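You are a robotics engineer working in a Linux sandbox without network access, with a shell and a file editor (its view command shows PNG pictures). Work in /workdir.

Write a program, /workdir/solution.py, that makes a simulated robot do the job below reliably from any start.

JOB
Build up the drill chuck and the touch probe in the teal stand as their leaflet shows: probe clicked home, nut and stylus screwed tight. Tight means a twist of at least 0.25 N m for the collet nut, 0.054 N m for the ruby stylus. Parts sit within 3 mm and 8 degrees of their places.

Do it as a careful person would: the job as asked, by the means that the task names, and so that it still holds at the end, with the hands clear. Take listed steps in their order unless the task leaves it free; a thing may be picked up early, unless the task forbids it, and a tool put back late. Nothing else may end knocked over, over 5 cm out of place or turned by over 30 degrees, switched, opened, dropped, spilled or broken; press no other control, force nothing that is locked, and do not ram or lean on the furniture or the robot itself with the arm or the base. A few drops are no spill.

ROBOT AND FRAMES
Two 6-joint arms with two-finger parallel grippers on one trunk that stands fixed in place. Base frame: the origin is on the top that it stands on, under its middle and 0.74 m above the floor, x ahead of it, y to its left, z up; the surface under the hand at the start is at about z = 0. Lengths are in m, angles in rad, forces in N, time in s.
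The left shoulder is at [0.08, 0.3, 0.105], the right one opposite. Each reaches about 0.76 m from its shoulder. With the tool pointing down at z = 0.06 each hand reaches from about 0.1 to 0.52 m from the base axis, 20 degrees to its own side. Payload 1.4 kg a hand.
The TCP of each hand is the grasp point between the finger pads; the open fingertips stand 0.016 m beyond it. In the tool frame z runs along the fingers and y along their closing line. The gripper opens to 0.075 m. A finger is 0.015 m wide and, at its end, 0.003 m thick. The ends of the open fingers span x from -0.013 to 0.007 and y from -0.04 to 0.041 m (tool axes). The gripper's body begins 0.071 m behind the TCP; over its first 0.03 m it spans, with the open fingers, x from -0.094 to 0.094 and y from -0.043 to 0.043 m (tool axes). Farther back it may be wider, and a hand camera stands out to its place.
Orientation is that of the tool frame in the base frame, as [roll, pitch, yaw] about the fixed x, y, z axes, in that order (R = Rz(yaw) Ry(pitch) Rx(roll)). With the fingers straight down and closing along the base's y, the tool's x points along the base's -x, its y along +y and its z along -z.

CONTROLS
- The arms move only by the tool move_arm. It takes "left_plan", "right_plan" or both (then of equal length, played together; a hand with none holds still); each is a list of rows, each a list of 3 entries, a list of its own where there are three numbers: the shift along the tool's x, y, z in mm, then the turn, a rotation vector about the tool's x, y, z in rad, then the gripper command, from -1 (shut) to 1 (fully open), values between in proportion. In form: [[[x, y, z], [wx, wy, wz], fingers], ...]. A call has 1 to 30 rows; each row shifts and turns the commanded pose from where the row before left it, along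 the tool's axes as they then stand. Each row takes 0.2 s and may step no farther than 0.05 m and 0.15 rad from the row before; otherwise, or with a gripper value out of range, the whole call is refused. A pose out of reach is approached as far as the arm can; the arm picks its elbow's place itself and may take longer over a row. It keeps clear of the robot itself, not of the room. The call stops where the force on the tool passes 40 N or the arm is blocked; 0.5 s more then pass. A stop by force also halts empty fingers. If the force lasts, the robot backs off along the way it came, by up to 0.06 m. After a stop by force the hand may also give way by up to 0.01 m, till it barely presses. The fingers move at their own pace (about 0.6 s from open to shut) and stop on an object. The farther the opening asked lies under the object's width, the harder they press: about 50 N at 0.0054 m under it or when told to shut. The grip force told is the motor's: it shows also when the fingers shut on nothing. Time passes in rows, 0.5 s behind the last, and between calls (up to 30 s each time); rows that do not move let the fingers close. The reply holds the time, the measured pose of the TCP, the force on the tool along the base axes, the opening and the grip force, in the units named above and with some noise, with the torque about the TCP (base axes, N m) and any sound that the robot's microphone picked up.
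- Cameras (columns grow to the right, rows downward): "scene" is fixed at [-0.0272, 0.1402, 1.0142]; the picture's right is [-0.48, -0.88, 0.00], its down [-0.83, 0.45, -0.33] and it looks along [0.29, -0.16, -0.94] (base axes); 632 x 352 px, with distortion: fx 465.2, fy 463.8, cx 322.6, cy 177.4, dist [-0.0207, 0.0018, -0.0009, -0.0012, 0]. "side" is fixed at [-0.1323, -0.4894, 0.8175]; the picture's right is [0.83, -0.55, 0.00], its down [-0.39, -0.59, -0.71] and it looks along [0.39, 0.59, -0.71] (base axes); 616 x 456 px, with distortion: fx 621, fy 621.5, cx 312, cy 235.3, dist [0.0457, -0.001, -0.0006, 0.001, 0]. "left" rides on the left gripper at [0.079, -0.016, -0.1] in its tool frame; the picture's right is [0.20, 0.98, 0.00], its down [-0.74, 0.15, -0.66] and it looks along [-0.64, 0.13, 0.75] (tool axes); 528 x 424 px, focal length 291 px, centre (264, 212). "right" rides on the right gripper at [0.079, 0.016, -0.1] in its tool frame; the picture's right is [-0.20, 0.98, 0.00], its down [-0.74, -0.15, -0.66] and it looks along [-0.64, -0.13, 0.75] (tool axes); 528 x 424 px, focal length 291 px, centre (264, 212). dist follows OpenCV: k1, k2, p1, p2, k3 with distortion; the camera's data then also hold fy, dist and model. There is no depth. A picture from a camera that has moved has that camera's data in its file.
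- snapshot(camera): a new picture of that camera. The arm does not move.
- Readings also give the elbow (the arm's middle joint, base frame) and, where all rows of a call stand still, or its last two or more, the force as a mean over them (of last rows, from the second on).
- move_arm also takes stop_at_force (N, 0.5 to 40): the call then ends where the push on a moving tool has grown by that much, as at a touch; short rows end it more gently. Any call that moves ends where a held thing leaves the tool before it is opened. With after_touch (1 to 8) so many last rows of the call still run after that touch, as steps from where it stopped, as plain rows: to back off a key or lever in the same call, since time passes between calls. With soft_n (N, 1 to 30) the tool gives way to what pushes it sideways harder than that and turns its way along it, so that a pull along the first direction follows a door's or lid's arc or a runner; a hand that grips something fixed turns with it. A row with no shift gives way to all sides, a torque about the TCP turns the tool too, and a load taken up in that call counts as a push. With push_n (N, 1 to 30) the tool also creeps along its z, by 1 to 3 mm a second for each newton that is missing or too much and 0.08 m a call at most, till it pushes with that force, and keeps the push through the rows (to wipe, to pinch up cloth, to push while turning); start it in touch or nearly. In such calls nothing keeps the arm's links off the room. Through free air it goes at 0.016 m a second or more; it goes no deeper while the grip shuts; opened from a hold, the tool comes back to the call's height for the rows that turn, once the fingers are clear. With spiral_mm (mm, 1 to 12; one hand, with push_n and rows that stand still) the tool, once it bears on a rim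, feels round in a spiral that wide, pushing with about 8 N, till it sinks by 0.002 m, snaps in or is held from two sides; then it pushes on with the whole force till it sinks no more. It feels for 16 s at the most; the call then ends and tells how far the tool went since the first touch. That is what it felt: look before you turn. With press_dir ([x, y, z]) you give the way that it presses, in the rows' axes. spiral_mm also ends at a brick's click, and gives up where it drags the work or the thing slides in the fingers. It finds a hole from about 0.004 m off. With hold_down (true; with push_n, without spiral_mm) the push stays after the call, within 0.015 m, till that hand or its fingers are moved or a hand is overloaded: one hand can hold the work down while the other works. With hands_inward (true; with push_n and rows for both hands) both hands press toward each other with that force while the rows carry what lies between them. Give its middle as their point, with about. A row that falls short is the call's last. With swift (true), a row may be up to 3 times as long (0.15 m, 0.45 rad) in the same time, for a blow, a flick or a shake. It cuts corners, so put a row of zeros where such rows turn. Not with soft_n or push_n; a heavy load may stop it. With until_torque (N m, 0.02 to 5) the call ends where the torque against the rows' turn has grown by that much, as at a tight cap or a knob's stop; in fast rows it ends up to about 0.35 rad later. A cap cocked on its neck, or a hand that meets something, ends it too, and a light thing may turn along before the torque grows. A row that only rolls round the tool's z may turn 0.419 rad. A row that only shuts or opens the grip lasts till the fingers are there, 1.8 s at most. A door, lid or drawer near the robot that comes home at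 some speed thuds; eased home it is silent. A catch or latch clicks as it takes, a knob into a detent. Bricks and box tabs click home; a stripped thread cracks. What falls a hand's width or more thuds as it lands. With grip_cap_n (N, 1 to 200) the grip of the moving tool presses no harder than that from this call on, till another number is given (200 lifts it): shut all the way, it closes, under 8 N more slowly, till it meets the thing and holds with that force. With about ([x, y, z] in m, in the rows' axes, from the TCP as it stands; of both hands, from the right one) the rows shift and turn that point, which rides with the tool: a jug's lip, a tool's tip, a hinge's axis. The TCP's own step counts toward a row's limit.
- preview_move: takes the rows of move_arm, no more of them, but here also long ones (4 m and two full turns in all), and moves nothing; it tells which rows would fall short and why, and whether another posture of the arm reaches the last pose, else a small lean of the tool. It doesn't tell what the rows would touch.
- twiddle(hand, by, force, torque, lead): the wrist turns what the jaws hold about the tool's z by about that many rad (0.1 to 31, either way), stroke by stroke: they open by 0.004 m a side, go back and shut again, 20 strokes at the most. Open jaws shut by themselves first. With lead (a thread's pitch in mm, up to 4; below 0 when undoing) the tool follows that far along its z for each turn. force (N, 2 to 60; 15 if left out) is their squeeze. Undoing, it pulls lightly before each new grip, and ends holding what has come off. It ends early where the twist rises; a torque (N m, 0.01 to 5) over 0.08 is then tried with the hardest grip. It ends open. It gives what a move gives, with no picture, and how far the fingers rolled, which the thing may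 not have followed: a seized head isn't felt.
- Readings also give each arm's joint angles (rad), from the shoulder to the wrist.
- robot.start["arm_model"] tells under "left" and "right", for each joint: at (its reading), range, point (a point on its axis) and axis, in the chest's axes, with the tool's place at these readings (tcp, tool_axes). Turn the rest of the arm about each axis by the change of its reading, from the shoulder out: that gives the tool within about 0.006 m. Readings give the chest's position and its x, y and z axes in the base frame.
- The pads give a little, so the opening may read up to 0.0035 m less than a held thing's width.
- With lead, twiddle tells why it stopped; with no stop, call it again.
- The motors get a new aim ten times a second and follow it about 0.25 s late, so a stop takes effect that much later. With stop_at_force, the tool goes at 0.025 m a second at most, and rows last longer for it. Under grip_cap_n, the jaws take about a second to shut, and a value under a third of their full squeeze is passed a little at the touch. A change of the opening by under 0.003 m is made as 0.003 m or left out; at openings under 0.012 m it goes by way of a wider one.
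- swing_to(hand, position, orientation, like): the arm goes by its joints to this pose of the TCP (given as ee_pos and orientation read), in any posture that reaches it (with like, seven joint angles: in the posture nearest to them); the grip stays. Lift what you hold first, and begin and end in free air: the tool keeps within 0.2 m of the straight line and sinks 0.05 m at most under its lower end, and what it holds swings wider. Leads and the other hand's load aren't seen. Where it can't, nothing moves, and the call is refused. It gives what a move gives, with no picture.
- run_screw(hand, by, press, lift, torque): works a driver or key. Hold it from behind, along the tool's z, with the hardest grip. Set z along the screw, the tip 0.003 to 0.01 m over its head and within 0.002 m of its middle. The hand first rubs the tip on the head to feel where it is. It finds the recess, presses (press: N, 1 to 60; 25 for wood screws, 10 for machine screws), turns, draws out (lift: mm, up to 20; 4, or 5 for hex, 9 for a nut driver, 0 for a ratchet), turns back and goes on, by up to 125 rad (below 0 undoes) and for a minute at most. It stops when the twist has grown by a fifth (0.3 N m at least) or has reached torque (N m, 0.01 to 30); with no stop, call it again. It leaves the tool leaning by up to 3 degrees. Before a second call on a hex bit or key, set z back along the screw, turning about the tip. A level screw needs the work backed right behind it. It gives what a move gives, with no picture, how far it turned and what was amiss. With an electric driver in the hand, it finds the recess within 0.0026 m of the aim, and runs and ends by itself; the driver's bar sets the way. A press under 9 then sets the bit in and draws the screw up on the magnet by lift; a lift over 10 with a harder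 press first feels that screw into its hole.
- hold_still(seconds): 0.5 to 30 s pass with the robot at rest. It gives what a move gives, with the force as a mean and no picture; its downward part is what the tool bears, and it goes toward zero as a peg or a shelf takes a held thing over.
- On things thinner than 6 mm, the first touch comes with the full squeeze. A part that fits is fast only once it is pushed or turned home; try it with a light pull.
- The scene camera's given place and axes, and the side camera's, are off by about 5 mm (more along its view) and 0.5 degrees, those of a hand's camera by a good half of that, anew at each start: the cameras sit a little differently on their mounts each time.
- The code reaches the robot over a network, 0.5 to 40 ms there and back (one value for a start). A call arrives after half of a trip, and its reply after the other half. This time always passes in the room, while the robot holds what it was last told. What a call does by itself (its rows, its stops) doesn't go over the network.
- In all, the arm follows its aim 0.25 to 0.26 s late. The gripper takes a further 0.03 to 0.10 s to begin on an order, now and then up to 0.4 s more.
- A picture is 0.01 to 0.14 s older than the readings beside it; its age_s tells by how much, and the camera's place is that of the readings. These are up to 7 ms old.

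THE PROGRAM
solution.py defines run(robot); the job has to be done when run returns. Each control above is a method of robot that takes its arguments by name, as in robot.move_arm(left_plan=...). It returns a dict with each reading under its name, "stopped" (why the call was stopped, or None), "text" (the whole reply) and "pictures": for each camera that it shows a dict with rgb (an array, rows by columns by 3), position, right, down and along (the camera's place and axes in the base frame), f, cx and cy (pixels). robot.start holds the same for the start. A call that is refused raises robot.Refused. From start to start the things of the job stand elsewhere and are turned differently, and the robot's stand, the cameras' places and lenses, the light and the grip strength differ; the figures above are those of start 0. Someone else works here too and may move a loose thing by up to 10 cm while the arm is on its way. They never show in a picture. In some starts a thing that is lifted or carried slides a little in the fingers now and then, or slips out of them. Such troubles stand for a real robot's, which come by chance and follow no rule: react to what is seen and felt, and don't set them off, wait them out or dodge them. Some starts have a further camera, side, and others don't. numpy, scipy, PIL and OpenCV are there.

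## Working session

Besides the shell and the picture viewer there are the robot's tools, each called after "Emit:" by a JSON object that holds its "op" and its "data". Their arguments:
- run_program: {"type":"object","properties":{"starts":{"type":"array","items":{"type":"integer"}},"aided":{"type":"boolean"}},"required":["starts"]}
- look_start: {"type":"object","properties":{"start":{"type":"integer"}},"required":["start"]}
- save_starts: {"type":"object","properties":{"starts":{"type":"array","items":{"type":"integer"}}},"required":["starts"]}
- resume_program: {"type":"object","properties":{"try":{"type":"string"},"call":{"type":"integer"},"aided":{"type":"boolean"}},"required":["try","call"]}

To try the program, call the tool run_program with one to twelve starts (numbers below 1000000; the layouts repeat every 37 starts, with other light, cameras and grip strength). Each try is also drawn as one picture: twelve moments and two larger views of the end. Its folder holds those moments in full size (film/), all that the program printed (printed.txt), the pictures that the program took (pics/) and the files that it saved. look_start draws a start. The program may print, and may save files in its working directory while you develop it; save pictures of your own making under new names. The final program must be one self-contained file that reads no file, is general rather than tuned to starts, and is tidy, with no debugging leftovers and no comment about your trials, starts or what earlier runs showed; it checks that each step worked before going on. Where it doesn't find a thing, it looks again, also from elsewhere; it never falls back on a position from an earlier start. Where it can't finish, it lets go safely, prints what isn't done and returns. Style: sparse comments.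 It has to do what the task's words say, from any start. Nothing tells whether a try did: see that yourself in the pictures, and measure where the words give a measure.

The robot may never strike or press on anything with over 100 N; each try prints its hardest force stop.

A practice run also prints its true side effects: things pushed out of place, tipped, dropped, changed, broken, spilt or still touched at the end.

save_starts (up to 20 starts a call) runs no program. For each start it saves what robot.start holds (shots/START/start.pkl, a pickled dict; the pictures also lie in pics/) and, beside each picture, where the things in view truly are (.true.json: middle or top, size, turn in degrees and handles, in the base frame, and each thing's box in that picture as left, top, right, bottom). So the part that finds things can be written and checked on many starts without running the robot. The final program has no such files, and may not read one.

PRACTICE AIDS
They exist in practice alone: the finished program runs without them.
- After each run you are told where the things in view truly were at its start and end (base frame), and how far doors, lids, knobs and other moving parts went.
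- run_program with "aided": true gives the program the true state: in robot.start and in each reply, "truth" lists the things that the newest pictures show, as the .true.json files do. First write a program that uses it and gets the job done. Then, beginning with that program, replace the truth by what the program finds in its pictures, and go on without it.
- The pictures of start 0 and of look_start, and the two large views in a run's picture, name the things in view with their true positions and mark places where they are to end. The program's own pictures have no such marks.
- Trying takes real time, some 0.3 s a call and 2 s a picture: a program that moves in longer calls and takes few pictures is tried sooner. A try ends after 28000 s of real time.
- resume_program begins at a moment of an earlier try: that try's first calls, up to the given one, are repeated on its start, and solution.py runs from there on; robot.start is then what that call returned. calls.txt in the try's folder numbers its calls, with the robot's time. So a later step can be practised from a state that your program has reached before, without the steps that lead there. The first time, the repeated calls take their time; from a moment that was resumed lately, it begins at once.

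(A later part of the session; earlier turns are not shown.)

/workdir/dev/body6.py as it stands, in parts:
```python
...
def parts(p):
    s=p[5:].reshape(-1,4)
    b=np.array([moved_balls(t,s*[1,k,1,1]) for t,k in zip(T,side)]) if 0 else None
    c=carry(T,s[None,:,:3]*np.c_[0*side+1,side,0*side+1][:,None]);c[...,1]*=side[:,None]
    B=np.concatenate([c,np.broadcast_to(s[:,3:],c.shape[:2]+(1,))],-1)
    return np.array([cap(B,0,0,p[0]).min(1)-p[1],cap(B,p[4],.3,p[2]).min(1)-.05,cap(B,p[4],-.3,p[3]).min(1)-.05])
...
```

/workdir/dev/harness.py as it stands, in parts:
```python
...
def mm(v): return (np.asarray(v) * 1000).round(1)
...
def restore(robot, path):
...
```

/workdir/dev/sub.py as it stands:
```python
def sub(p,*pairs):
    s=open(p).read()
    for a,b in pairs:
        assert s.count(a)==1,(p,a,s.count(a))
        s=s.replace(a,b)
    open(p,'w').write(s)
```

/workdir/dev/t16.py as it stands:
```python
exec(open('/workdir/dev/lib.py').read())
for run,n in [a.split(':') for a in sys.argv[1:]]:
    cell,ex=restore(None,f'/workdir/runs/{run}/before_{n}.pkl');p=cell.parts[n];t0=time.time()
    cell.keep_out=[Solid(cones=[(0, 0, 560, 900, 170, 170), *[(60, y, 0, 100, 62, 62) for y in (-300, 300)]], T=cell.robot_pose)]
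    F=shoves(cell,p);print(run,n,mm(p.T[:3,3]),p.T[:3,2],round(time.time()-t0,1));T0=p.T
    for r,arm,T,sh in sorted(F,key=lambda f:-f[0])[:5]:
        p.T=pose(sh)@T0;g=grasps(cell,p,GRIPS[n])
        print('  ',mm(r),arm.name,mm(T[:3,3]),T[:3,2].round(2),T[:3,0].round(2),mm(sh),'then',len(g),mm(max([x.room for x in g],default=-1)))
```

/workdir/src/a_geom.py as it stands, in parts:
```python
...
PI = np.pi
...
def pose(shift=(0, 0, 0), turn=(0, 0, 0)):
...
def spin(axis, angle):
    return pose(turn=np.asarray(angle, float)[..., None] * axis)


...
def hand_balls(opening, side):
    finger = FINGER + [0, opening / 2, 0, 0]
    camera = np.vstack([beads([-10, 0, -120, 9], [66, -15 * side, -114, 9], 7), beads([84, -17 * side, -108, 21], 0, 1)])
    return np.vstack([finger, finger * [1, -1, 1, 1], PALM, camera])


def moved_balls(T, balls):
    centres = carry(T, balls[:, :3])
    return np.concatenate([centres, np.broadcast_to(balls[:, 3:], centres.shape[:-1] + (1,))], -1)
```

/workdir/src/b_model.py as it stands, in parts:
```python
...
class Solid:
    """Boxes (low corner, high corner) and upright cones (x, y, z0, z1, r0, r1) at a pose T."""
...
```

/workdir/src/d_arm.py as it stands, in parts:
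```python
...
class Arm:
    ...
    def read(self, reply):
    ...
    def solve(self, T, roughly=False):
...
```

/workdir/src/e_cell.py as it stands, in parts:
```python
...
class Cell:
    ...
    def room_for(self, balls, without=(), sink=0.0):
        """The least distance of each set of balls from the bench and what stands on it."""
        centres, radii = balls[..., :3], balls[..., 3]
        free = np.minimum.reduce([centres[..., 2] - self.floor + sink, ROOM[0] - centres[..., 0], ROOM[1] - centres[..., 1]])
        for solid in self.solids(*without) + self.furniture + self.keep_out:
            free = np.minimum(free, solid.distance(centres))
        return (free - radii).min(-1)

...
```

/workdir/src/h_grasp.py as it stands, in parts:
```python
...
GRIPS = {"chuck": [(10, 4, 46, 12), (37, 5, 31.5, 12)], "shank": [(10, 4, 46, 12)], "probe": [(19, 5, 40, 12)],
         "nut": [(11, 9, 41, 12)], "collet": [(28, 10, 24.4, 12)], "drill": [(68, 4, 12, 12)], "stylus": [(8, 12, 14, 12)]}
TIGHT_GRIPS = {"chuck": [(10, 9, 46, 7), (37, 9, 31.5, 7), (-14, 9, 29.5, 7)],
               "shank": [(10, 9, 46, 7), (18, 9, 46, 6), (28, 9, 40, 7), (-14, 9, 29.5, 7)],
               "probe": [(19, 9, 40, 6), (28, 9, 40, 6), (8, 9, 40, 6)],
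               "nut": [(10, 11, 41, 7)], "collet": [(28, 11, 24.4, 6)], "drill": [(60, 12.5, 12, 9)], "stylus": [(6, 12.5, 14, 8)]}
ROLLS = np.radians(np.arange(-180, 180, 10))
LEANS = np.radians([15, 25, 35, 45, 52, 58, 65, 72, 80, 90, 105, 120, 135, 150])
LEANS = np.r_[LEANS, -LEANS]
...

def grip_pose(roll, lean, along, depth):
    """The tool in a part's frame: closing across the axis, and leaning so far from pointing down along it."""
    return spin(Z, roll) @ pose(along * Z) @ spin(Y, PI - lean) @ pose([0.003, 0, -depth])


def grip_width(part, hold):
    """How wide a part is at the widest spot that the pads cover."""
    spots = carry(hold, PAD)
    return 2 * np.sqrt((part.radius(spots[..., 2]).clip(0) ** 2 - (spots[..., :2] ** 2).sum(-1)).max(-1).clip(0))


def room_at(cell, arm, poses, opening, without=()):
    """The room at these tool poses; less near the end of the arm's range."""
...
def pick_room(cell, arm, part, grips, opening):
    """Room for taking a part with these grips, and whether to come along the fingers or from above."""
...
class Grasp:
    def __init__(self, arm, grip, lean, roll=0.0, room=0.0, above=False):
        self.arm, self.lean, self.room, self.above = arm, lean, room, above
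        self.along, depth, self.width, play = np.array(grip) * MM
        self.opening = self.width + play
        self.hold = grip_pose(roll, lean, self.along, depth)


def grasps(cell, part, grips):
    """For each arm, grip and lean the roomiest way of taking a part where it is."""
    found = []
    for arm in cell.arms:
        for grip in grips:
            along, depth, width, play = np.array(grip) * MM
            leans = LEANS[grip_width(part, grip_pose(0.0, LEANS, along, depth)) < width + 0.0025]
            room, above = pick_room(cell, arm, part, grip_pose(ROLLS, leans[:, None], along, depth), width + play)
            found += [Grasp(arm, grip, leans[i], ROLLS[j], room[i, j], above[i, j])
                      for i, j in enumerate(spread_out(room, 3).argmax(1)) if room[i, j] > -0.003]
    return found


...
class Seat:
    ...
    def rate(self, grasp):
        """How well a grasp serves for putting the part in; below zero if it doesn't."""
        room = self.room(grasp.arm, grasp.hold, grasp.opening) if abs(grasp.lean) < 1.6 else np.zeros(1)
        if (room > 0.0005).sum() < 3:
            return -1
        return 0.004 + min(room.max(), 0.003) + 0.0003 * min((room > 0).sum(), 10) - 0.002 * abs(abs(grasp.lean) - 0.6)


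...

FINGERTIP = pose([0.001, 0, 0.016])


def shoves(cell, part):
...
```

```bash
cd /workdir && cat src/j_build.py src/f_survey.py
```

```text
# ---------------------------------------------------------------- putting a part on its seat

# Parts with a short spigot, which would topple if they were let go on the rim, and the push that seats it.
SPIGOT_PUSH = {"probe": 9, "stylus": 3}


def sight_in(cell, arm, host, views, shift, turn):
    """Measures the load, and what is to take it, in placed pictures."""
    part, rise = arm.load, 0
    if host:
        thought = host.T
        share = refit(cell, host, views, spread_in(host.T, 0.0004, 0.004))
        say('  host', round(share, 2), mm(gap(thought, host.T)))  #D
        if share < 0.5:
            host.T = thought
        rise = host.T[2, 3] - thought[2, 3]
        host.T = pose(-rise * Z) @ host.T
    thought = part.T
    share = refit(cell, part, views, spread_in(part.T, shift, turn))
    say('  sight', len(views), round(share, 2), mm(gap(thought, part.T))); check(cell, cell.robot.truth, [part.name])  #D
    for i, v in enumerate(views): keep(v, 'sight_%s%d' % (part.name, i), cell, [part] + [host] * bool(host))  #D
    if share > 0.5:
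        arm.load_pose = inv(arm.tool) @ pose(-rise * Z) @ part.T
    part.T = arm.tool @ arm.load_pose
    return share > 0.5


def push_at(arm, T, force):
    """The wrench at the TCP that pushes straight down at the place T."""
    return np.r_[-force * Z, np.cross(T[:3, 3] - arm.tool[:3, 3], -force * Z)]


def wiggle(arm, seat, force):
    """Pushes the load down while its aim spirals out and in again, so that a spigot on the rim finds the bore."""
    arm.relax()
    arm.push = push_at(arm, arm.load.T, force)
    centre = seat.at(arm.load.T[2, 3])[:3, 3] - arm.load.T[:3, 3]
    a = np.linspace(0, 6 * PI, 26)[:, None]
    arm.through(pose(centre + 0.004 * np.sin(a / 6) * (np.cos(a) * X + np.sin(a) * Y)) @ arm.tool)
    say('  wiggled', mm(arm.load.T[:3, 3] - seat.at(0)[:3, 3]), arm.force)  #D
    arm.relax()


def insert(cell, arm):
    """Brings the load over its seat and lowers it in, while the other hand's camera watches."""
    part, watcher = arm.load, cell.other(arm)
    seat = Seat(cell, part)

    def hover(above, within):
        arm.settle(seat.at(seat.mouth + above, roll) @ inv(arm.load_pose), within)

    def sight_again(shift, turn):
        sight_in(cell, arm, seat.host, [view for view in (cell.look(arm), cell.look(watcher, 0)) if view.placed], shift, turn)

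    room = seat.room(arm, inv(arm.load_pose), arm.grasp.opening)
    away = np.abs(arm.solve(seat.at(seat.mouth, ROLLS) @ inv(arm.load_pose), roughly=True) - arm.q).max(1)
    for i in np.argsort(0.0004 * np.nan_to_num(away, nan=9) - spread_out(room, 3))[:4]:
        roll = ROLLS[i]
        if room[i] > -0.002 and cell.travel(arm, arm.solve(seat.at(seat.mouth + HOVER, roll) @ inv(arm.load_pose)), 0.7):
            break
    else:
        raise Trouble(f"there is no way to the {part.name}'s seat")
    for _ in range(4):
        hover(HOVER, 0.002)
        views = [view for view in [check_hold(cell, arm)] if view.placed]
        foot = carry(part.T, grid([-0.005, 0.005], [-0.005, 0.005], part.z[0] + np.array([0.002 - HOVER, 0.002, 0.02])))
        for _ in range(2):
            views += filter(None, [cell.observe(watcher, foot, views, without=(part, seat.host))])
        if not sight_in(cell, arm, seat.host, views, 0.0025, 0.04) and not sight_in(cell, arm, seat.host, views, 0.005, 0.12):
            continue
        hover(0.006, 0.001)
        hover(0.003, 0.0005)
        sight_again(0.0008, 0.01)
        hover(0.002, 0.0004)
        st(arm, '  hover', seat.at(seat.mouth + 0.002, roll) @ inv(arm.load_pose))  #D
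        lower(arm, seat.at(seat.release, roll), seat.snug, [seat.mouth, seat.snug, seat.release])
        say('  height', mm(part.T[2, 3]))  #D
        if part.name in SPIGOT_PUSH or part.T[2, 3] > seat.inside:
            wiggle(arm, seat, SPIGOT_PUSH.get(part.name, 3))
        if part.name in SPIGOT_PUSH:
            sight_again(0.0015, 0.025)
            say('  height', mm(part.T[:3, 3] - seat.at(0)[:3, 3]))  #D
        if part.T[2, 3] < seat.inside:
            return
        arm.relax()
        arm.bearing = 1.0
        arm.shift((seat.mouth + 0.004 - part.T[2, 3]) * Z, 0.03)
    raise Trouble(f"the {part.name} doesn't go in")


def standing_height(cell, part):
    """Looks how high a part stands on its seat."""
    seat, views = Seat(cell, part), []
    top = seat.at(seat.home + part.z[-1])
    spots = carry(top, grid([-1, 1], [-1, 1], [0]) * (part.r[-1] + 0.002))
    for look in range(3):
        for arm in cell.arms:
            view = cell.observe(arm, spots, views, without=(part,)) if look else cell.look(arm, 0.5 * (not views))
            views += [view] if view and view.placed else []
        fits = []
        for height in (seat.home, seat.release + 0.004):
            part.T = seat.at(height)
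            fits.append((refit(cell, part, views, spread_in(part.T, [0.0006, 0.0006, 0.003], 0.015)), part.T))
        share, part.T = max(fits, key=lambda fit: fit[0])
        say('  standing', len(views), [(round(s, 2), mm(T[2, 3])) for s, T in fits], mm(part.T[:3, 3]), mm(part.T[:2, 2])); check(cell, cell.robot.truth, [part.name])  #D
        for i, v in enumerate(views): keep(v, 'stand_%s%d' % (part.name, i), cell, [part])  #D
        if share > 0.55:
            return part.T[2, 3]
    raise Trouble(f"the {part.name} isn't on its seat")


# ---------------------------------------------------------------- turning a part on its seat

TURN_GRIPS = {"chuck": (40, 8, 31.5, 10), "shank": (29, 10, 40, 10), "nut": (11, 8, 41, 10), "stylus": (8, 12, 14, 10),
              "probe": (24, 6, 40, 10)}


class Turner:
    """Takes a part that stands on its seat between the fingers, and turns it clockwise stroke by stroke."""

    def __init__(self, cell, part):
        self.part, self.seat, options = part, Seat(cell, part), []
        self.height, self.roll = part.T[2, 3], 0.0
        for arm in cell.arms:
            for lean in np.radians([0, 10, 18, 26, 34, 42, 50]):
                grasp = Grasp(arm, TURN_GRIPS[part.name], lean)
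                T = self.seat.at(self.height, ROLLS) @ grasp.hold
                poses = np.array([T, pose(-0.003 * Z) @ T, T @ pose(-0.04 * Z)])
                free = np.tile(room_along(cell, arm, poses, grasp.opening, (part,)) > 0.0005, 2)
                spans = (np.array([np.argmin(free[i:]) for i in range(len(ROLLS))]) - 1) * (ROLLS[1] - ROLLS[0])
                grasp.hold = spin(Z, ROLLS[spans.argmax()] + spans.max() / 2) @ grasp.hold
                options.append((min(spans.max(), 2.6), grasp))
        for arm in cell.arms:
            rest(cell, arm)
        for self.span, self.grasp in sorted(options, key=lambda option: 1.5 * option[1].lean - option[0])[:6]:
            self.arm = arm = self.grasp.arm
            arm.grip(self.grasp.opening)
            if self.span > 0.4 and cell.travel(arm, arm.solve(self.at(0.0) @ pose(-0.04 * Z))):
                break
        else:
            raise Trouble(f"the hands can't get at the {part.name}")
        say('  turner', arm.name, 'lean', np.degrees(self.grasp.lean).round(), 'span', np.degrees(self.span).round())  #D
        arm.grasp = self.grasp
        cell.look(arm)
        for back in (0.02, 0.008, 0):
            arm.move(self.at(0.0) @ pose(-back * Z), 0.04)
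            arm.settle(self.at(0.0) @ pose(-back * Z), 0.0012, 3)

    def at(self, roll):
        return self.seat.at(self.height, roll) @ self.grasp.hold

    def swing(self, roll):
        self.arm.through(self.at(np.linspace(self.roll, roll, int(abs(roll - self.roll) / 0.11) + 2)[1:]))
        self.arm.settle(self.at(roll), 0.0008, 4)
        self.roll = roll

    def grip(self, squeeze, stroke):
        """Swings the open fingers back for a stroke of this size and closes them."""
        self.swing(min(stroke, self.span) / 2)
        self.arm.grip(0, grip_cap_n=squeeze)
        if not -0.004 < self.arm.opening - self.grasp.width < 0.003:
            raise Trouble(f"the fingers missed the {self.part.name}")
        self.arm.relax()

    def turn(self, angle, push=0.0, **options):
        """Turns on, as far as the span goes, and pushes down meanwhile. Returns how far, and why it stopped if it did."""
        arm, axis, start = self.arm, self.seat.at(self.height), self.arm.tool
        angle = min(angle, self.roll + self.span / 2)
        arm.push = push_at(arm, axis, push)
        aims = axis @ spin(Z, np.linspace(0, -angle, int(angle / 0.09) + 2)[1:]) @ inv(axis) @ arm.frames(arm.aim)[-1]
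        q = arm.solve(aims)
        stopped = arm.follow(q[slack(q) > -0.02], **options) if slack(q[0]) > -0.02 else None
        turned = -gap(start, arm.tool)[5]
        self.roll -= turned if stopped else angle
        return turned, stopped

    def torque(self):
        lever = self.arm.tool[:3, 3] - self.seat.at(self.height)[:3, 3]
        return self.arm.torque[2] + np.cross(lever, self.arm.force)[2]

    def strain(self, most):
        """Turns on in small steps, until the torque is that high. Returns the torques felt."""
        readings = [0]
        while len(readings) < 11 and readings[-1] < most:
            self.turn(0.04)
            readings.append(self.torque())
        for _ in range(3):
            self.seat.cell.ask("hold_still", seconds=0.5)
            readings.append(self.torque())
        say('      strain', np.round(readings, 2), mm(self.arm.opening))  #D
        return readings[1:]

    def twist(self, squeeze, most):
        """The twist that the part takes: what a short stroke needs beyond the same stroke with open fingers."""
        self.swing(0.2)
        friction = np.median(self.strain(most))
        self.grip(squeeze, 0.4)
        twist = np.convolve(self.strain(most), np.ones(4) / 4, "valid").max() - friction
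        self.release()
        return twist

    def release(self):
        self.arm.relax()
        self.arm.grip(self.grasp.opening)

    def leave(self):
        self.swing(0.0)
        back_off(self.seat.cell, self.arm)


def turn_onto_keys(cell, part):
    """Turns a holder that stands on the socket's keys until its slots drop over them."""
    turner, turned, sunk = Turner(cell, part), 0, False
    while turned < 1.2 * PI and not sunk:
        turner.grip(20, turner.span)
        start = turner.arm.tool[2, 3]
        while turner.roll > 0.02 - turner.span / 2 and not sunk:
            turned += max(turner.turn(0.45, 9)[0], 0.1)
            sunk = turner.arm.tool[2, 3] < start - 0.0065
            say('    keys', np.degrees(turned).round(), mm(turner.arm.tool[2, 3] - start), np.round(turner.torque(), 2))  #D
        turner.release()
    turner.leave()


def click_home(cell, part):
    """Pushes a part down harder and harder, until its catch is heard."""
    turner = Turner(cell, part)
    turner.grip(200, 0)
    arm = turner.arm
    for force in range(4, 35, 3):
        arm.push = push_at(arm, part.T, force)
        stopped = arm.follow([arm.aim] * 3)
        say('   press', force, mm(arm.tool[:3, 3]), arm.force, stopped, cell.heard)  #D
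        if stopped or "snap" in cell.heard:
            break
    turner.release()
    turner.leave()


# For each thread: pitch, squeeze and push of the fingers, the twist that counts as tight here, and the one not to go beyond.
THREADS = {"nut": (0.0015, 42, 2, 0.38, 0.6), "stylus": (0.0007, 22, 1, 0.08, 0.3)}
THREAD_TURNS = 3.25 * 2 * PI


def screw_tight(cell, part):
    turner, (pitch, squeeze, push, tight, most) = Turner(cell, part), THREADS[part.name]
    twist, enough = 0, max(THREAD_TURNS, part.turned) + 3 * PI
    while twist < tight and part.turned < enough:
        stroke = max(THREAD_TURNS + 0.1 - part.turned, 0.8)
        turner.grip(squeeze, stroke)
        angle, stopped = turner.turn(stroke, push, until_torque=0.7 * most)
        say('   stroke', np.degrees(part.turned + angle).round(), stopped, np.round(turner.torque(), 2), mm(turner.arm.opening), turner.arm.force)  #D
        turner.release()
        part.turned += max(angle, 0.5)
        turner.height = max(turner.seat.home, turner.height - pitch * angle / 2 / PI)
        if stopped or part.turned > THREAD_TURNS:
            twist = turner.twist(squeeze, most)
            say('   twist', twist.round(3), cell.heard); cell.picture(turner.arm.name); check(cell, cell.robot.truth, [part.name, 'probe', 'chuck'])  #D
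    turner.leave()
    if twist < tight:
        raise Trouble(f"the {part.name} doesn't get tight")


# ---------------------------------------------------------------- getting to know the place

RESTING = np.array([0, -0.6, 0.1, -0.3, 0, 0])
LEAFLET_LEAN, LEAFLET_STRIPS = spin(Y, PI / 6), [(-0.22, 0.22), (-0.68, -0.42)]


def find_stands(view):
    """The stands' pose in the frame that the view's pose is given in, or None."""
    stands = make_stands()
    red, green, blue = np.moveaxis(np.log(view.image + 8), -1, 0)
    places = grid(np.arange(0.1, 0.5, 0.006), np.arange(-0.5, 0.55, 0.006), [0])
    spots = np.array([(0, 0, 72), (24, 0, 72), (-24, 0, 72), (27, 25, 72), (-27, 25, 72), (27, -25, 72), (-27, -25, 72)]) * MM
    teal = np.sort(view.sample(np.minimum(green, blue) - red, view.project(places[:, None] + spots)), 1)[:, 2]
    places = places[np.argsort(-teal)[:500]]
    poses = pose(places[:, None], np.radians(np.arange(-30, 31, 2))[:, None] * Z).reshape(-1, 4, 4)
    stands.T = pose(places.mean(0))
    edges = stands.own_edges[~stands.hides(carry(stands.T, stands.own_edges[:, :3]), view.eye)]
    stands.T = poses[view.edge_score(view.edge_maps(1.2), edges[::len(edges) // 150 + 1], poses).argmax()]
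    share, count, _ = fit_solid(stands, [view], [], np.diag([0.01, 0.01, 0.004, 0.005, 0.005, 0.03]) ** 2, (3, 3, 2, 2))
    return stands.T if share > 0.75 and count > 300 else None


def find_leaflet(views, y_from, y_to):
    """A leaning leaflet, or None."""
    sheet = Solid([(0, -212, 0), (60, 212, 307)], edges=outline([(0, -211, 6), (0, 211, 6), (0, 211, 307), (0, -211, 307)], 9))
    x, y, yaw = grid(np.arange(0.09, 0.27, 0.006), np.arange(y_from, y_to, 0.008), np.radians(np.arange(-16, 17, 2))).T
    poses = pose(np.column_stack([x, y, 0 * x]), yaw[:, None] * Z) @ LEAFLET_LEAN
    sheet.T = poses[sum(view.edge_score(view.edge_maps(1.5), sheet.own_edges[::2], poses) for view in views).argmax()]
    share, count, _ = fit_solid(sheet, views, [], np.diag([0.01, 0.01, 0.002, 0.003, 0.01, 0.03]) ** 2, (3, 2, 2))
    return sheet if share * count > 35 and share > 0.6 else None


def fit_leaflets(cell, views):
    for i, strip in enumerate(LEAFLET_STRIPS, 2):
        sheet = find_leaflet([view for view in views if view.camera in cell.fixed_cameras], *strip)
        if sheet:
            fit_solid(sheet, views, [cell.stands], np.diag([0.006, 0.006, 0.001, 0.002, 0.003, 0.015]) ** 2, (9, 6, 4, 3))
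            cell.furniture[i] = sheet
        say('  leaflet', sheet and mm(sheet.T[:3, 3]))  #D


def find_place(cell):
    """Raises the hands, and finds the stands and what else must be kept clear of."""
    for arm in cell.arms:
        arm.follow(arm.rows_through([arm.q - [0, 0.3, 0, 0, 0, 0]]))
    for headings in ((0.55, -0.55), (-0.7, -0.55), (0.55, 0.7), (0.0, 0.0)):
        for arm, heading in zip(cell.arms, headings):
            arm.follow(arm.rows_through([RESTING + [heading, 0, 0, 0, 0, 0]]))
        cell.ask("hold_still", seconds=0.5)
        views = [cell.picture(name) for name in ("scene", "side") if name in cell.robot.start["pictures"]]
        found = [(view, T) for view in views for T in [find_stands(view)] if T is not None]
        if found:
            break
    else:
        raise Trouble("the teal stand was not found")
    T = found[0][1]
    cell.robot_pose = inv(frame(T[:3, 3] * [1, 1, 0], Z, T[:3, 0]))
    for view, T in found:
        view.T = inv(T) @ view.T
    views = [view for view, _ in found]
    cell.fixed_cameras = {view.camera: view.T for view in views}
    mounts = [[(15, y - 106, 0), (105, y + 106, 6)] for y in (-300, 300)]
    post = Solid(mounts, [(0, 0, 0, 35, 57, 57), (0, 0, 35, 110, 42, 42), (0, 0, 110, 560, 30, 30)], cell.robot_pose, dark=True)
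    arm_feet = [(60, y, 0, 100, 62, 62) for y in (-300, 300)]
    cell.keep_out = [Solid(cones=[(0, 0, 560, 900, 170, 170), *arm_feet], T=cell.robot_pose)]
    # Until a leaflet is made out, the whole strip where it may stand is kept clear.
    strips = [Solid([(0, a / MM - 210, 0), (60, b / MM + 210, 307)], T=pose([0.14, 0, 0]) @ LEAFLET_LEAN) for a, b in LEAFLET_STRIPS]
    cell.furniture = [post, Solid(BEYOND_PLATE), *strips]
    fit_leaflets(cell, views)
    return views


def rest(cell, arm):
    """Takes an arm up and out of the way."""
    away = np.sign(cell.robot_pose[1, 3] + 0.3 * arm.side + 0.06 * arm.side)
    for heading in (0.7 * away, 0.4 * away, 0, -0.4 * away):
        q = RESTING + [heading, 0, 0, 0, 0, 0]
        if np.abs(arm.q - q).max() < 0.05 or cell.clearance(arm, q) > 0.03 and cell.travel(arm, q):
            return


def survey(cell, counts):
    """Pictures from both hands that between them calibrate the arms and show the whole bench."""
    spots = grid(np.arange(-0.28, 0.18, 0.035), np.arange(-0.32, 0.35, 0.035), [0.02])
    spots = spots[np.minimum.reduce([s.distance(spots) for s in [cell.stands] + cell.furniture]) > 0.008]
    marks = cell.stands.own_edges[::16, :3]
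    shown, views = np.zeros(len(spots)), []
    for arm, count in zip(cell.arms, counts):
        for _ in range(count):
            targets = spots[np.argsort(shown + 0.3 * cell.random.random(len(spots)))[:6]] * cell.random.uniform(0, 0.8, (6, 1))
            q = np.vstack([cell.viewpoints(arm, target, 0.22, 0.42, 15, 0.4) for target in targets])
            if not len(q):
                continue
            T, J = arm.camera_slopes(q, arm.strain(q))
            learnt = np.linalg.slogdet(np.eye(6) + J @ arm.doubt @ J.swapaxes(1, 2) @ inv(PICTURE_SCATTER))[1]
            seen = np.array([cell.sight_of(arm, one, np.vstack([spots, marks])) for one in q])
            sharp = seen[:, :len(spots)] * np.minimum(1, 0.33 / norm(spots - T[:, None, :3, 3], axis=-1)) ** 2
            marked = np.minimum(seen[:, len(spots):].sum(1) / (14 if arm.sights else 24), 1) ** 2
            score = marked * (learnt + 3) + 0.08 * sharp @ 0.3 ** shown - 1.5 * np.abs(q - arm.q).max(1)
            for i in np.argsort(-score)[:5]:
                if cell.travel(arm, q[i]):
                    views.append(cell.look(arm))
                    shown += sharp[i]
                    break
        rest(cell, arm)
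        for view in views:
            if view.camera == arm.name and not view.placed:
                cell.place(arm, view)
    return [view for view in views if view.placed]
```

```bash
cd /workdir && ls runs | tail -12; ls runs/033_start16 runs/033_start16/film; cat dev/m.py dev/lib.py; python dev/t16.py 033_start16:chuck 033_start29:probe
```

```text
031_start0
032_start0
033_start11
033_start14
033_start16
033_start28
033_start29
033_start30
033_start33
033_start9
034_start16
035_start29
runs/033_start16:
before_chuck.pkl
calls.txt
dev.txt
film
film.png
log.pkl
pics
printed.txt
solution.py

runs/033_start16/film:
00_0s.png
01_11s.png
02_35s.png
03_57s.png
04_76s.png
05_108s.png
06_137s.png
07_162s.png
08_179s.png
09_212s.png
10_242s.png
11_264s.png
import sys,glob,cv2,numpy as np
D=sorted(glob.glob('/workdir/runs/*'))[-1]
a=sys.argv[1:]
if a and a[0][0].isdigit() and '_start' in a[0]: D='/workdir/runs/'+a.pop(0)
fs=[f for n in a for f in sorted(glob.glob(D+'/'+n+('' if '.' in n else '.jpg')))]
ims=[cv2.imread(f) for f in fs];n=len(ims);cols=1 if n==1 else 2 if n<=4 else 3 if n<=9 else 4
w=min(1056,1600//cols);ims=[cv2.resize(i,(w,int(i.shape[0]*w/i.shape[1])),interpolation=cv2.INTER_AREA) for i in ims];h=max(i.shape[0] for i in ims)
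for i,f in zip(ims,fs): cv2.putText(i,f.split('/')[-1][:-4],(4,14),0,.5,(0,255,255),1)
ims=[cv2.copyMakeBorder(i,0,h-i.shape[0],0,0,0) for i in ims]
while len(ims)%cols: ims.append(ims[0]*0)
cv2.imwrite('/workdir/tmp/m.png',np.vstack([np.hstack(ims[r:r+cols]) for r in range(0,len(ims),cols)]))
import sys,glob,pickle,json,time,os
for f in sorted(glob.glob('/workdir/src/[a-z]_*.py')): exec(compile(open(f).read(),f,'exec'))
np.set_printoptions(precision=4,suppress=True,linewidth=200)
LAY=pickle.load(open('/workdir/dev/layouts.pkl','rb'))
def origin(start): return np.array([.257,[t for t in LAY[start%37] if t['name']=='twist drill'][0]['centre'][1]+.2105,0])
def draw(v,pts=(),sc=2,col=(0,0,255),im=None,gamma=.8):
    if im is None: im=cv2.resize((255*(v.rgb[...,::-1]/255)**gamma).astype(np.uint8),None,fx=sc,fy=sc,interpolation=cv2.INTER_CUBIC)
    if len(pts):
        for x,y in v.project(np.asarray(pts)[:,:3]): cv2.circle(im,(int(round(((x+.5)*sc-.5)*16)),int(round(((y+.5)*sc-.5)*16))),14,col,-1,cv2.LINE_AA,4)
    return im
def mont(ims,cols,name='/workdir/tmp/m.png'):
    h=max(i.shape[0] for i in ims);w=max(i.shape[1] for i in ims)
    ims=[cv2.copyMakeBorder(i,0,h-i.shape[0],0,w-i.shape[1],cv2.BORDER_CONSTANT) for i in ims]
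    while len(ims)%cols: ims.append(ims[0]*0)
    cv2.imwrite(name,np.vstack([np.hstack(ims[r:r+cols]) for r in range(0,len(ims),cols)]))
def shot(i): return pickle.load(open(f'/workdir/shots/{i}/start.pkl','rb'))
exec(open('/workdir/dev/harness.py').read().replace("open('dev.txt', 'w')",'sys.stdout'))
033_start16 chuck [-19.7 117.6  22.3] [0.966  0.2585 0.0052] 1.1
   55.5 left [-99.5  99.2  32.7] [ 0.34  0.   -0.94] [ 0.34 -0.93  0.12] [36.   1.9  0. ] then 0 -1000
   52.4 left [-100.8   98.    33.3] [ 0.41  0.2  -0.89] [ 0.4  -0.92 -0.02] [35.5 -6.3  0. ] then 2 -1.7
033_start29 probe [ 17.9 120.7  19.8] [-0.9916  0.1248 -0.0344] 1.4
   48.6 left [ 40.8 119.4  34.6] [-0.12  0.04 -0.99] [-0.99  0.05  0.12] [-34.3 -11.    0. ] then 0 -1000
```

```bash
cd /workdir && ls runs/034_start16 runs/035_start29; cat runs/034_start16/dev.txt | tail -30;  tail -30 runs/035_start29/dev.txt; diff <(cat src/[a-z]_*.py) <(head -n $(cat src/[a-z]_*.py | wc -l) runs/034_start16/solution.py) | head -30
```

```text
runs/034_start16:
pics

runs/035_start29:
pics
1,1992d0
< """Builds up the drill chuck and the touch probe in the teal stand.
< 
< Everything is reckoned in the frame of the teal stand (origin under its middle, DRILL socket at +y).
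< The hand cameras measure the stands' edges, which calibrates the arms and places each picture.
< """
< import cv2
< import numpy as np
< from numpy.linalg import inv, norm
< from scipy.spatial.transform import Rotation
< 
< PI = np.pi
< MM = 0.001
< X, Y, Z = np.eye(3)
< 
< 
< class Trouble(Exception):
<     """A step went wrong; looking again and another go may mend it."""
< 
< 
< # ---------------------------------------------------------------- geometry
< 
< def unit(v):
<     return v / np.maximum(norm(v, axis=-1, keepdims=True), 1e-12)
< 
< 
< def pose(shift=(0, 0, 0), turn=(0, 0, 0)):
<     shift, turn = np.broadcast_arrays(np.asarray(shift, float), np.asarray(turn, float))
<     T = np.zeros(shift.shape[:-1] + (4, 4))
<     T[..., :3, :3] = Rotation.from_rotvec(turn.reshape(-1, 3).copy()).as_matrix().reshape(shift.shape + (3,))cat: runs/034_start16/dev.txt: No such file or directory
tail: cannot open 'runs/035_start29/dev.txt' for reading: No such file or directory
head: cannot open 'runs/034_start16/solution.py' for reading: No such file or directory
```

View /workdir/runs/033_start16/film.png

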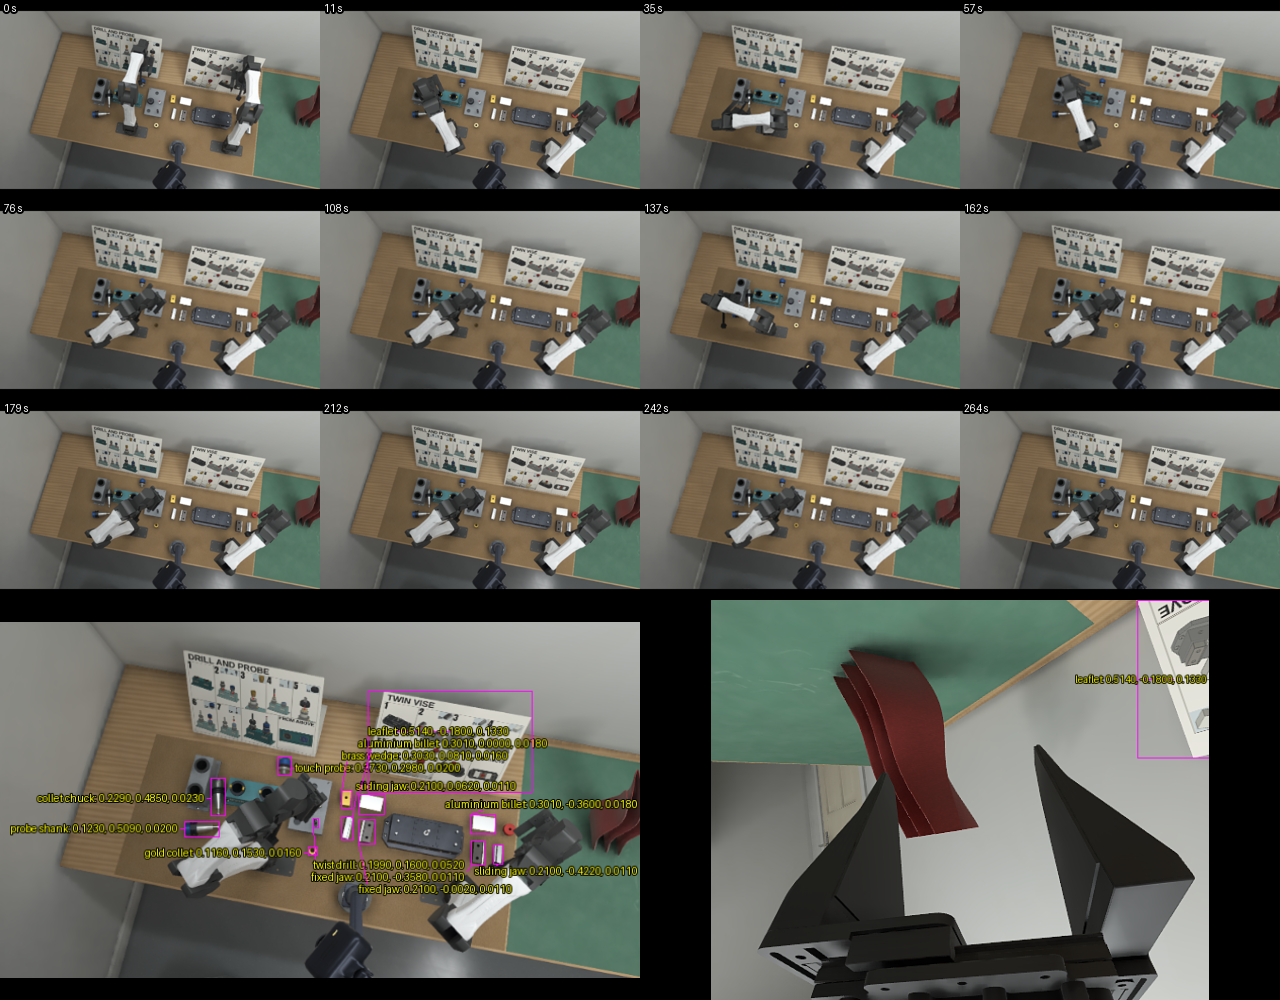

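```bash
cd /workdir && cp src/h_grasp.py dev/h_grasp_with_shove.txt && python - <<'E'
exec(open('dev/sub.py').read())
s=open('src/h_grasp.py').read()
s=s[:s.index('\n\nFINGERTIP = ')]
open('src/h_grasp.py','w').write(s)
sub('src/h_grasp.py',
('''ROLLS = np.radians(np''','''# Where there is no room beside a lying part, two of its end faces are pinched.
END_GRIPS = {"chuck": [(10, 33, 20, 10)], "shank": [(18, 33, 36, 10)], "probe": [(16.5, 16, 57, 10), (16.5, 20, 57, 10)],
             "nut": [(11.5, 26, 23, 10)], "collet": [(16, 16, 32, 10)], "drill": [], "stylus": []}
ROLLS = np.radians(np'''),
('''def grip_pose(roll, lean, along, depth):
    """The tool in a part's frame: closing across the axis, and leaning so far from pointing down along it."""
    return spin(Z, roll) @ pose(along * Z) @ spin(Y, PI - lean) @ pose([0.003, 0, -depth])''',
'''def grip_pose(roll, lean, along, depth, endwise=False):
    """The tool in a part's frame: closing across the axis, or along it, and leaning so far from pointing down along it."""
    return spin(Z, roll) @ pose(along * Z) @ spin(Y, PI - lean) @ spin(Z, endwise * PI / 2) @ pose([0.003, 0, -depth])'''),
('''room=0.0, above=False):
        self.arm, self.lean, self.room, self.above = arm, lean, room, above''','''room=0.0, above=False, endwise=False):
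        self.arm, self.lean, self.room, self.above, self.endwise = arm, lean, room, above, endwise'''),
('''self.hold = grip_pose(roll, lean, self.along, depth)''','''self.hold = grip_pose(roll, lean, self.along, depth, endwise)'''),
('''def grasps(cell, part, grips):''','''def grasps(cell, part, grips, endwise=False):'''),
('''            leans = LEANS[grip_width(part, grip_pose(0.0, LEANS, along, depth)) < width + 0.0025]
            room, above = pick_room(cell, arm, part, grip_pose(ROLLS, leans[:, None], along, depth), width + play)
            found += [Grasp(arm, grip, leans[i], ROLLS[j], room[i, j], above[i, j])''',
'''            fitting = grip_width(part, grip_pose(0.0, LEANS, along, depth)) < width + 0.0025
            leans = np.array([PI / 2, -PI / 2]) if endwise else LEANS[fitting]
            room, above = pick_room(cell, arm, part, grip_pose(ROLLS, leans[:, None], along, depth, endwise), width + play)
            found += [Grasp(arm, grip, leans[i], ROLLS[j], room[i, j], above[i, j], endwise)'''),
('''if abs(grasp.lean) < 1.6 else''','''if abs(grasp.lean) < 1.6 and not grasp.endwise else'''))
E
cat > dev/t16.py <<'E'
exec(open('/workdir/dev/lib.py').read())
for run,n in [a.split(':') for a in sys.argv[1:]]:
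    cell,ex=restore(None,f'/workdir/runs/{run}/before_{n}.pkl');p=cell.parts[n];t0=time.time()
    cell.keep_out=[Solid(cones=[(0, 0, 560, 900, 170, 170), *[(60, y, 0, 100, 62, 62) for y in (-300, 300)]], T=cell.robot_pose)]
    print(run,n,mm(p.T[:3,3]),p.T[:3,2],'best across',mm(max([g.room for g in grasps(cell,p,GRIPS[n]+TIGHT_GRIPS[n])],default=-1)))
    for g in grasps(cell,p,END_GRIPS[n],True):
        T=p.T@g.hold
        print('  ',g.arm.name,mm(g.room),g.above,mm(T[:3,3]),T[:3,2].round(2),T[:3,0].round(2),'others',mm(room_at(cell,g.arm,T[None],g.opening,(p,))))
E
python dev/t16.py 033_start16:chuck 033_start29:probe 033_start9:shank 033_start28:chuck 033_start33:shank 030_start20:chuck 030_start13:collet
```

```text
033_start16 chuck [-19.7 117.6  22.3] [0.966  0.2585 0.0052] best across -1000
   left 1.3 False [-11.  123.   55.3] [ 0.01  0.   -1.  ] [-0.26  0.97 -0.  ] others [1.3]
   left 1.5 False [ -6.5 106.5  52.3] [-0.08  0.33 -0.94] [ 0.24 -0.91 -0.34] others [2.8]
033_start29 probe [ 17.9 120.7  19.8] [-0.9916  0.1248 -0.0344] best across -1000
033_start9 shank [-100.9  211.5   20.6] [0.4032 0.9089 0.1065] best across 3.8
   left 2.2 False [-97.8 225.9  55.3] [ 0.04  0.1  -0.99] [-0.91  0.41 -0.  ] others [5.7]
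033_start28 chuck [-109.4  114.3   21.6] [-0.8964  0.3663  0.2494] best across 1.9
   left 1.5 False [-107.7  122.9   55.1] [-0.29 -0.07 -0.95] [ 0.33  0.93 -0.17] others [15.7]
   right 1.5 False [-119.3   97.7   50.4] [-0.01  0.54 -0.84] [-0.44 -0.75 -0.48] others [17.1]
033_start33 shank [-72.9 268.2  21. ] [-0.762   0.6387  0.1066] best across 0.6
   left 2.2 False [-78.4 284.1  54.8] [-0.3  -0.2  -0.93] [-0.57 -0.74  0.34] others [10.1]
030_start20 chuck [ 63.5 232.3  21.2] [-0.9855 -0.1698  0.0045] best across 3.0
   left 1.5 False [ 52.3 238.9  53.3] [ 0.05 -0.34 -0.94] [ 0.16 -0.93  0.34] others [18.7]
   left 1.5 True [ 49.7 253.8  44.6] [ 0.11 -0.63 -0.77] [-0.13  0.75 -0.64] others [14.7]
030_start13 collet [-90.2  10.2  -0.1] [-0.0017 -0.0078  1.    ] best across -2.4
```

```bash
cd /workdir && cat > dev/t17.py <<'E'
exec(open('/workdir/dev/lib.py').read())
cell,ex=restore(None,f'/workdir/runs/033_start29/before_probe.pkl');p=cell.parts['probe']
cell.keep_out=[Solid(cones=[(0, 0, 560, 900, 170, 170), *[(60, y, 0, 100, 62, 62) for y in (-300, 300)]], T=cell.robot_pose)]
print(cell.robot_pose)
for q in cell.parts.values(): print(q.name,mm(q.T[:3,3]),q.T[:3,2])
for depth in (.016,.02,.023):
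  for lean in (PI/2,-PI/2):
    R=np.radians(np.arange(-180,180,3))
    T=p.T@grip_pose(R,lean,.0165,depth,True)
    ok=T[:,2,2]<-.6
    T=T[ok]
    b=hand_balls(.065,1)
    geo=cell.room_for(moved_balls(T,b),(p,))
    i=geo.argmax();print(depth,lean,mm(geo[i]),T[i,:3,2],T[i,:3,0],[ (a.name,mm(room_at(cell,a,T[i][None],.065,(p,))),a.solve(T[i]).round(2)) for a in cell.arms])
    B=moved_balls(T[i],b);d=np.array([cell.room_for(x[None],(p,)) for x in B]);print('    ',mm(b[d.argmin()]),mm(B[d.argmin()]))
E
python dev/t17.py
```

```text
[[ 1.      0.0034  0.     -0.2615]
 [-0.0034  1.      0.     -0.0688]
 [ 0.      0.      1.      0.    ]
 [ 0.      0.      0.      1.    ]]
shank [  0.  -47.6  80. ] [0. 0. 1.]
probe [ 17.9 120.7  19.8] [-0.9916  0.1248 -0.0344]
chuck [ 0.1 47.  80. ] [-0.0001  0.004   1.    ]
nut [ -0.9  48.1 121.7] [0. 0. 1.]
collet [  0.2  47.3 108. ] [-0.0007  0.0002  1.    ]
drill [ -0.5  47.9 108. ] [-0.0004  0.0004  1.    ]
stylus [   4.1 -210.9   20.7] [-0.0043  0.008   1.    ]
0.016 1.5707963267948966 -13.1 [ 0.057   0.1824 -0.9816] [-0.1162 -0.9753 -0.188 ] [('left', array([-13.1]), array([-0.5 , -0.18,  0.75, -0.58,  0.17,  1.97])), ('right', array([-1000.]), array([1.17,  nan,  nan,  nan, 0.08, 0.17]))]
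     [-38.   41.5 -28.    9. ] [-38.1 154.1  67.6   9. ]
0.016 -1.5707963267948966 -11.3 [-0.002  -0.2803 -0.9599] [ 0.1294  0.9518 -0.2782] [('left', array([-11.3]), array([-0.47, -0.23,  0.8 , -0.74, -0.27, -1.19])), ('right', array([-1000.]), array([ 1.17,   nan,   nan,   nan,  0.06, -2.9 ]))]
     [ -1.  -44.  -41.   11.5] [-41.7 146.2  71.9  11.5]
0.02 1.5707963267948966 -12.1 [ 0.057   0.1824 -0.9816] [-0.1162 -0.9753 -0.188 ] [('left', array([-12.1]), array([-0.5 , -0.18,  0.74, -0.56,  0.17,  1.97])), ('right', array([-1000.]), array([1.17,  nan,  nan,  nan, 0.08, 0.17]))]
     [  53.3  -12.5 -115.     9. ] [ -0.3  41.7 141.6   9. ]
0.02 -1.5707963267948966 -10.0 [-0.002  -0.2803 -0.9599] [ 0.1294  0.9518 -0.2782] [('left', array([-10.]), array([-0.47, -0.24,  0.79, -0.72, -0.28, -1.2 ])), ('right', array([-1000.]), array([ 1.17,   nan,   nan,   nan,  0.06, -2.9 ]))]
     [-82.  17. -74.  15.] [  8.3  71.8 132.1  15. ]
0.023 1.5707963267948966 -9.2 [ 0.057   0.1824 -0.9816] [-0.1162 -0.9753 -0.188 ] [('left', array([-9.2]), array([-0.5 , -0.18,  0.73, -0.55,  0.17,  1.97])), ('right', array([-1000.]), array([1.17,  nan,  nan,  nan, 0.08, 0.17]))]
     [  40.7  -10.  -116.     9. ] [ -1.6  53.6 147.8   9. ]
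0.023 -1.5707963267948966 -9.5 [-0.002  -0.2803 -0.9599] [ 0.1294  0.9518 -0.2782] [('left', array([-9.5]), array([-0.46, -0.25,  0.78, -0.7 , -0.28, -1.2 ])), ('right', array([-1000.]), array([ 1.17,   nan,   nan,   nan,  0.06, -2.9 ]))]
     [  1.  -41.5 -28.    9. ] [-39.  146.1  65.7   9. ]
```

```bash
cd /workdir && ls runs/033_start29/ | head -80; ls dev/*.py | xargs grep -l -i finger | head
```

```text
001_take_chuck.jpg
002_hold_chuck.jpg
003_hold_chuck.jpg
004_laid_chuck.jpg
005_take_chuck.jpg
006_take_chuck.jpg
007_hold_chuck.jpg
008_hold_chuck.jpg
009_sight_chuck0.jpg
010_sight_chuck1.jpg
011_sight_chuck0.jpg
012_sight_chuck1.jpg
013_stand_chuck0.jpg
014_stand_chuck1.jpg
015_stand_chuck0.jpg
016_take_shank.jpg
017_hold_shank.jpg
018_hold_shank.jpg
019_sight_shank0.jpg
020_sight_shank1.jpg
021_sight_shank2.jpg
022_sight_shank0.jpg
023_sight_shank1.jpg
024_stand_shank0.jpg
025_stand_shank1.jpg
026_stand_shank0.jpg
027_take_collet.jpg
028_hold_collet.jpg
029_hold_collet.jpg
030_sight_collet0.jpg
031_sight_collet1.jpg
032_sight_collet2.jpg
033_sight_collet0.jpg
034_sight_collet1.jpg
035_stand_collet0.jpg
036_stand_collet1.jpg
037_take_drill.jpg
038_hold_drill.jpg
039_hold_drill.jpg
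040_sight_drill0.jpg
041_sight_drill1.jpg
042_sight_drill2.jpg
043_sight_drill0.jpg
044_sight_drill1.jpg
045_stand_drill0.jpg
046_stand_drill1.jpg
047_take_nut.jpg
048_hold_nut.jpg
049_hold_nut.jpg
050_sight_nut0.jpg
051_sight_nut1.jpg
052_sight_nut2.jpg
053_sight_nut0.jpg
054_sight_nut1.jpg
055_stand_nut0.jpg
056_stand_nut1.jpg
057_stand_nut0.jpg
before_chuck.pkl
before_collet.pkl
before_drill.pkl
before_nut.pkl
before_probe.pkl
before_shank.pkl
calls.txt
dev.txt
film
film.png
log.pkl
pics
printed.txt
solution.py
```

```bash
cd /workdir && cat > dev/t17.py <<'E'
exec(open('/workdir/dev/lib.py').read())
cell,ex=restore(None,f'/workdir/runs/033_start29/before_chuck.pkl');p=cell.parts['probe']
cell.keep_out=[Solid(cones=[(0, 0, 560, 900, 170, 170), *[(60, y, 0, 100, 62, 62) for y in (-300, 300)]], T=cell.robot_pose)]
for q in cell.parts.values(): print(q.name,mm(q.T[:3,3]),q.T[:3,2])
for depth in (.016,.02,.023):
  for off in (-.004,0,.003,.007):
   for lean in (PI/2,-PI/2):
    R=np.radians(np.arange(-180,180,3))
    T=p.T@grip_pose(R,lean,.0165,depth,True)@pose([off-.003,0,0])
    ok=T[:,2,2]<-.6
    T=T[ok]
    b=hand_balls(.065,1)
    geo=cell.room_for(moved_balls(T,b),(p,))
    i=geo.argmax();B=moved_balls(T[i],b);d=np.array([cell.room_for(x[None],(p,)) for x in B]);print(depth,off,mm(geo[i]),T[i,:3,2],[ (a.name,mm(room_at(cell,a,T[i][None],.065,(p,)))) for a in cell.arms[:1]],mm(b[d.argmin()]),mm(B[d.argmin()]))
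E
python dev/t17.py; grep -n -i "finger" dev/body*.py dev/shape*.py | head -20
```

```text
shank [-107.    93.7   20.9] [-0.7026 -0.703   0.1105]
probe [ 17.9 120.7  19.8] [-0.9916  0.1248 -0.0344]
chuck [-122.3  -63.8   21.3] [-0.9986  0.0531  0.0024]
nut [  -0.8 -164.8   20.3] [-0.0037 -0.0029  1.    ]
collet [ 87.2 100.2  -0.1] [-0.0058  0.0059  1.    ]
drill [ -58.2 -211.     4.7] [0.0036 0.0033 1.    ]
stylus [   4.1 -210.9   20.7] [-0.0043  0.008   1.    ]
0.016 -0.004 -5.4 [ 0.0851  0.4286 -0.8995] [('left', array([-1000.]))] [-30.   39.5 -17.    7. ] [-37.1 144.   62.4   7. ]
0.016 -0.004 -2.1 [ 0.0048 -0.2301 -0.9732] [('left', array([-2.1]))] [ -1.  -44.  -41.   11.5] [-43.  136.6  74.4  11.5]
0.016 0 -7.5 [ 0.0851  0.4286 -0.8995] [('left', array([-1000.]))] [  84.  -17. -108.   21.] [-0.4 -7.6 94.8 21. ]
0.016 0 -1.3 [ 0.0183 -0.1279 -0.9916] [('left', array([-1.3]))] [-38.   41.5 -28.    9. ] [37.  85.9 69.1  9. ]
0.016 0.003 -6.7 [ 0.0799  0.3812 -0.921 ] [('left', array([-1000.]))] [-38.   41.5 -28.    9. ] [-39.6 143.3  72.    9. ]
0.016 0.003 -0.8 [ 0.025  -0.0763 -0.9968] [('left', array([-0.8]))] [-38.   41.5 -28.    9. ] [37.1 86.4 67.1  9. ]
0.016 0.007 -5.7 [ 0.0745  0.3327 -0.9401] [('left', array([-1000.]))] [-38.   41.5 -28.    9. ] [-39.6 142.3  69.7   9. ]
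0.016 0.007 -2.7 [ 0.0316 -0.0244 -0.9992] [('left', array([-2.7]))] [-52.   44.  -41.   11.5] [37.7 74.1 78.7 11.5]
0.02 -0.004 -3.7 [ 0.0851  0.4286 -0.8995] [('left', array([-1000.]))] [-30.   39.5 -17.    7. ] [-37.5 142.3  66.    7. ]
0.02 -0.004 -1.1 [ 0.0048 -0.2301 -0.9732] [('left', array([-1.1]))] [ -1.  -44.  -41.   11.5] [-43.  137.5  78.3  11.5]
0.02 0 -3.8 [ 0.0799  0.3812 -0.921 ] [('left', array([-1000.]))] [-38.   41.5 -28.    9. ] [-39.6 144.5  76.8   9. ]
0.02 0 -0.9 [ 0.0183 -0.1279 -0.9916] [('left', array([-0.9]))] [-38.   41.5 -28.    9. ] [36.9 86.4 73.   9. ]
0.02 0.003 -3.5 [ 0.0799  0.3812 -0.921 ] [('left', array([-1000.]))] [-38.   41.5 -28.    9. ] [-39.9 141.7  75.6   9. ]
0.02 0.003 -0.7 [ 0.025  -0.0763 -0.9968] [('left', array([-0.7]))] [-38.   41.5 -28.    9. ] [37.  86.7 71.1  9. ]
0.02 0.007 -4.1 [ 0.0745  0.3327 -0.9401] [('left', array([-1000.]))] [-38.   41.5 -28.    9. ] [-39.9 141.   73.5   9. ]
0.02 0.007 -0.5 [ 0.0316 -0.0244 -0.9992] [('left', array([-0.5]))] [  1.  -41.5 -28.    9. ] [-40.1 137.1  65.6   9. ]
0.023 -0.004 -2.6 [ 0.0851  0.4286 -0.8995] [('left', array([-1000.]))] [  84.  -17. -108.   21.] [ -0.6  -7.1 102.8  21. ]
0.023 -0.004 0.7 [ 0.0116 -0.1792 -0.9837] [('left', array([0.7]))] [-38.   41.5 -28.    9. ] [36.7 85.8 78.3  9. ]
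0.023 0 -1.4 [ 0.0799  0.3812 -0.921 ] [('left', array([-1000.]))] [-30.   39.5 -17.    7. ] [-37.8 140.   66.4   7. ]
0.023 0 0.2 [ 0.0183 -0.1279 -0.9916] [('left', array([0.2]))] [-38.   41.5 -28.    9. ] [36.9 86.8 76.   9. ]
0.023 0.003 -0.8 [ 0.0799  0.3812 -0.921 ] [('left', array([-1000.]))] [  84.  -17. -108.   21.] [ -0.9  -8.9 106.8  21. ]
0.023 0.003 -0.3 [ 0.025  -0.0763 -0.9968] [('left', array([-0.3]))] [-38.   41.5 -28.    9. ] [37.  86.9 74.1  9. ]
0.023 0.007 -1.7 [ 0.0745  0.3327 -0.9401] [('left', array([-1000.]))] [-38.   41.5 -28.    9. ] [-40.1 140.   76.3   9. ]
0.023 0.007 -0.6 [ 0.0316 -0.0244 -0.9992] [('left', array([-0.6]))] [  1.  -41.5 -28.    9. ] [-40.2 137.2  68.6   9. ]
```

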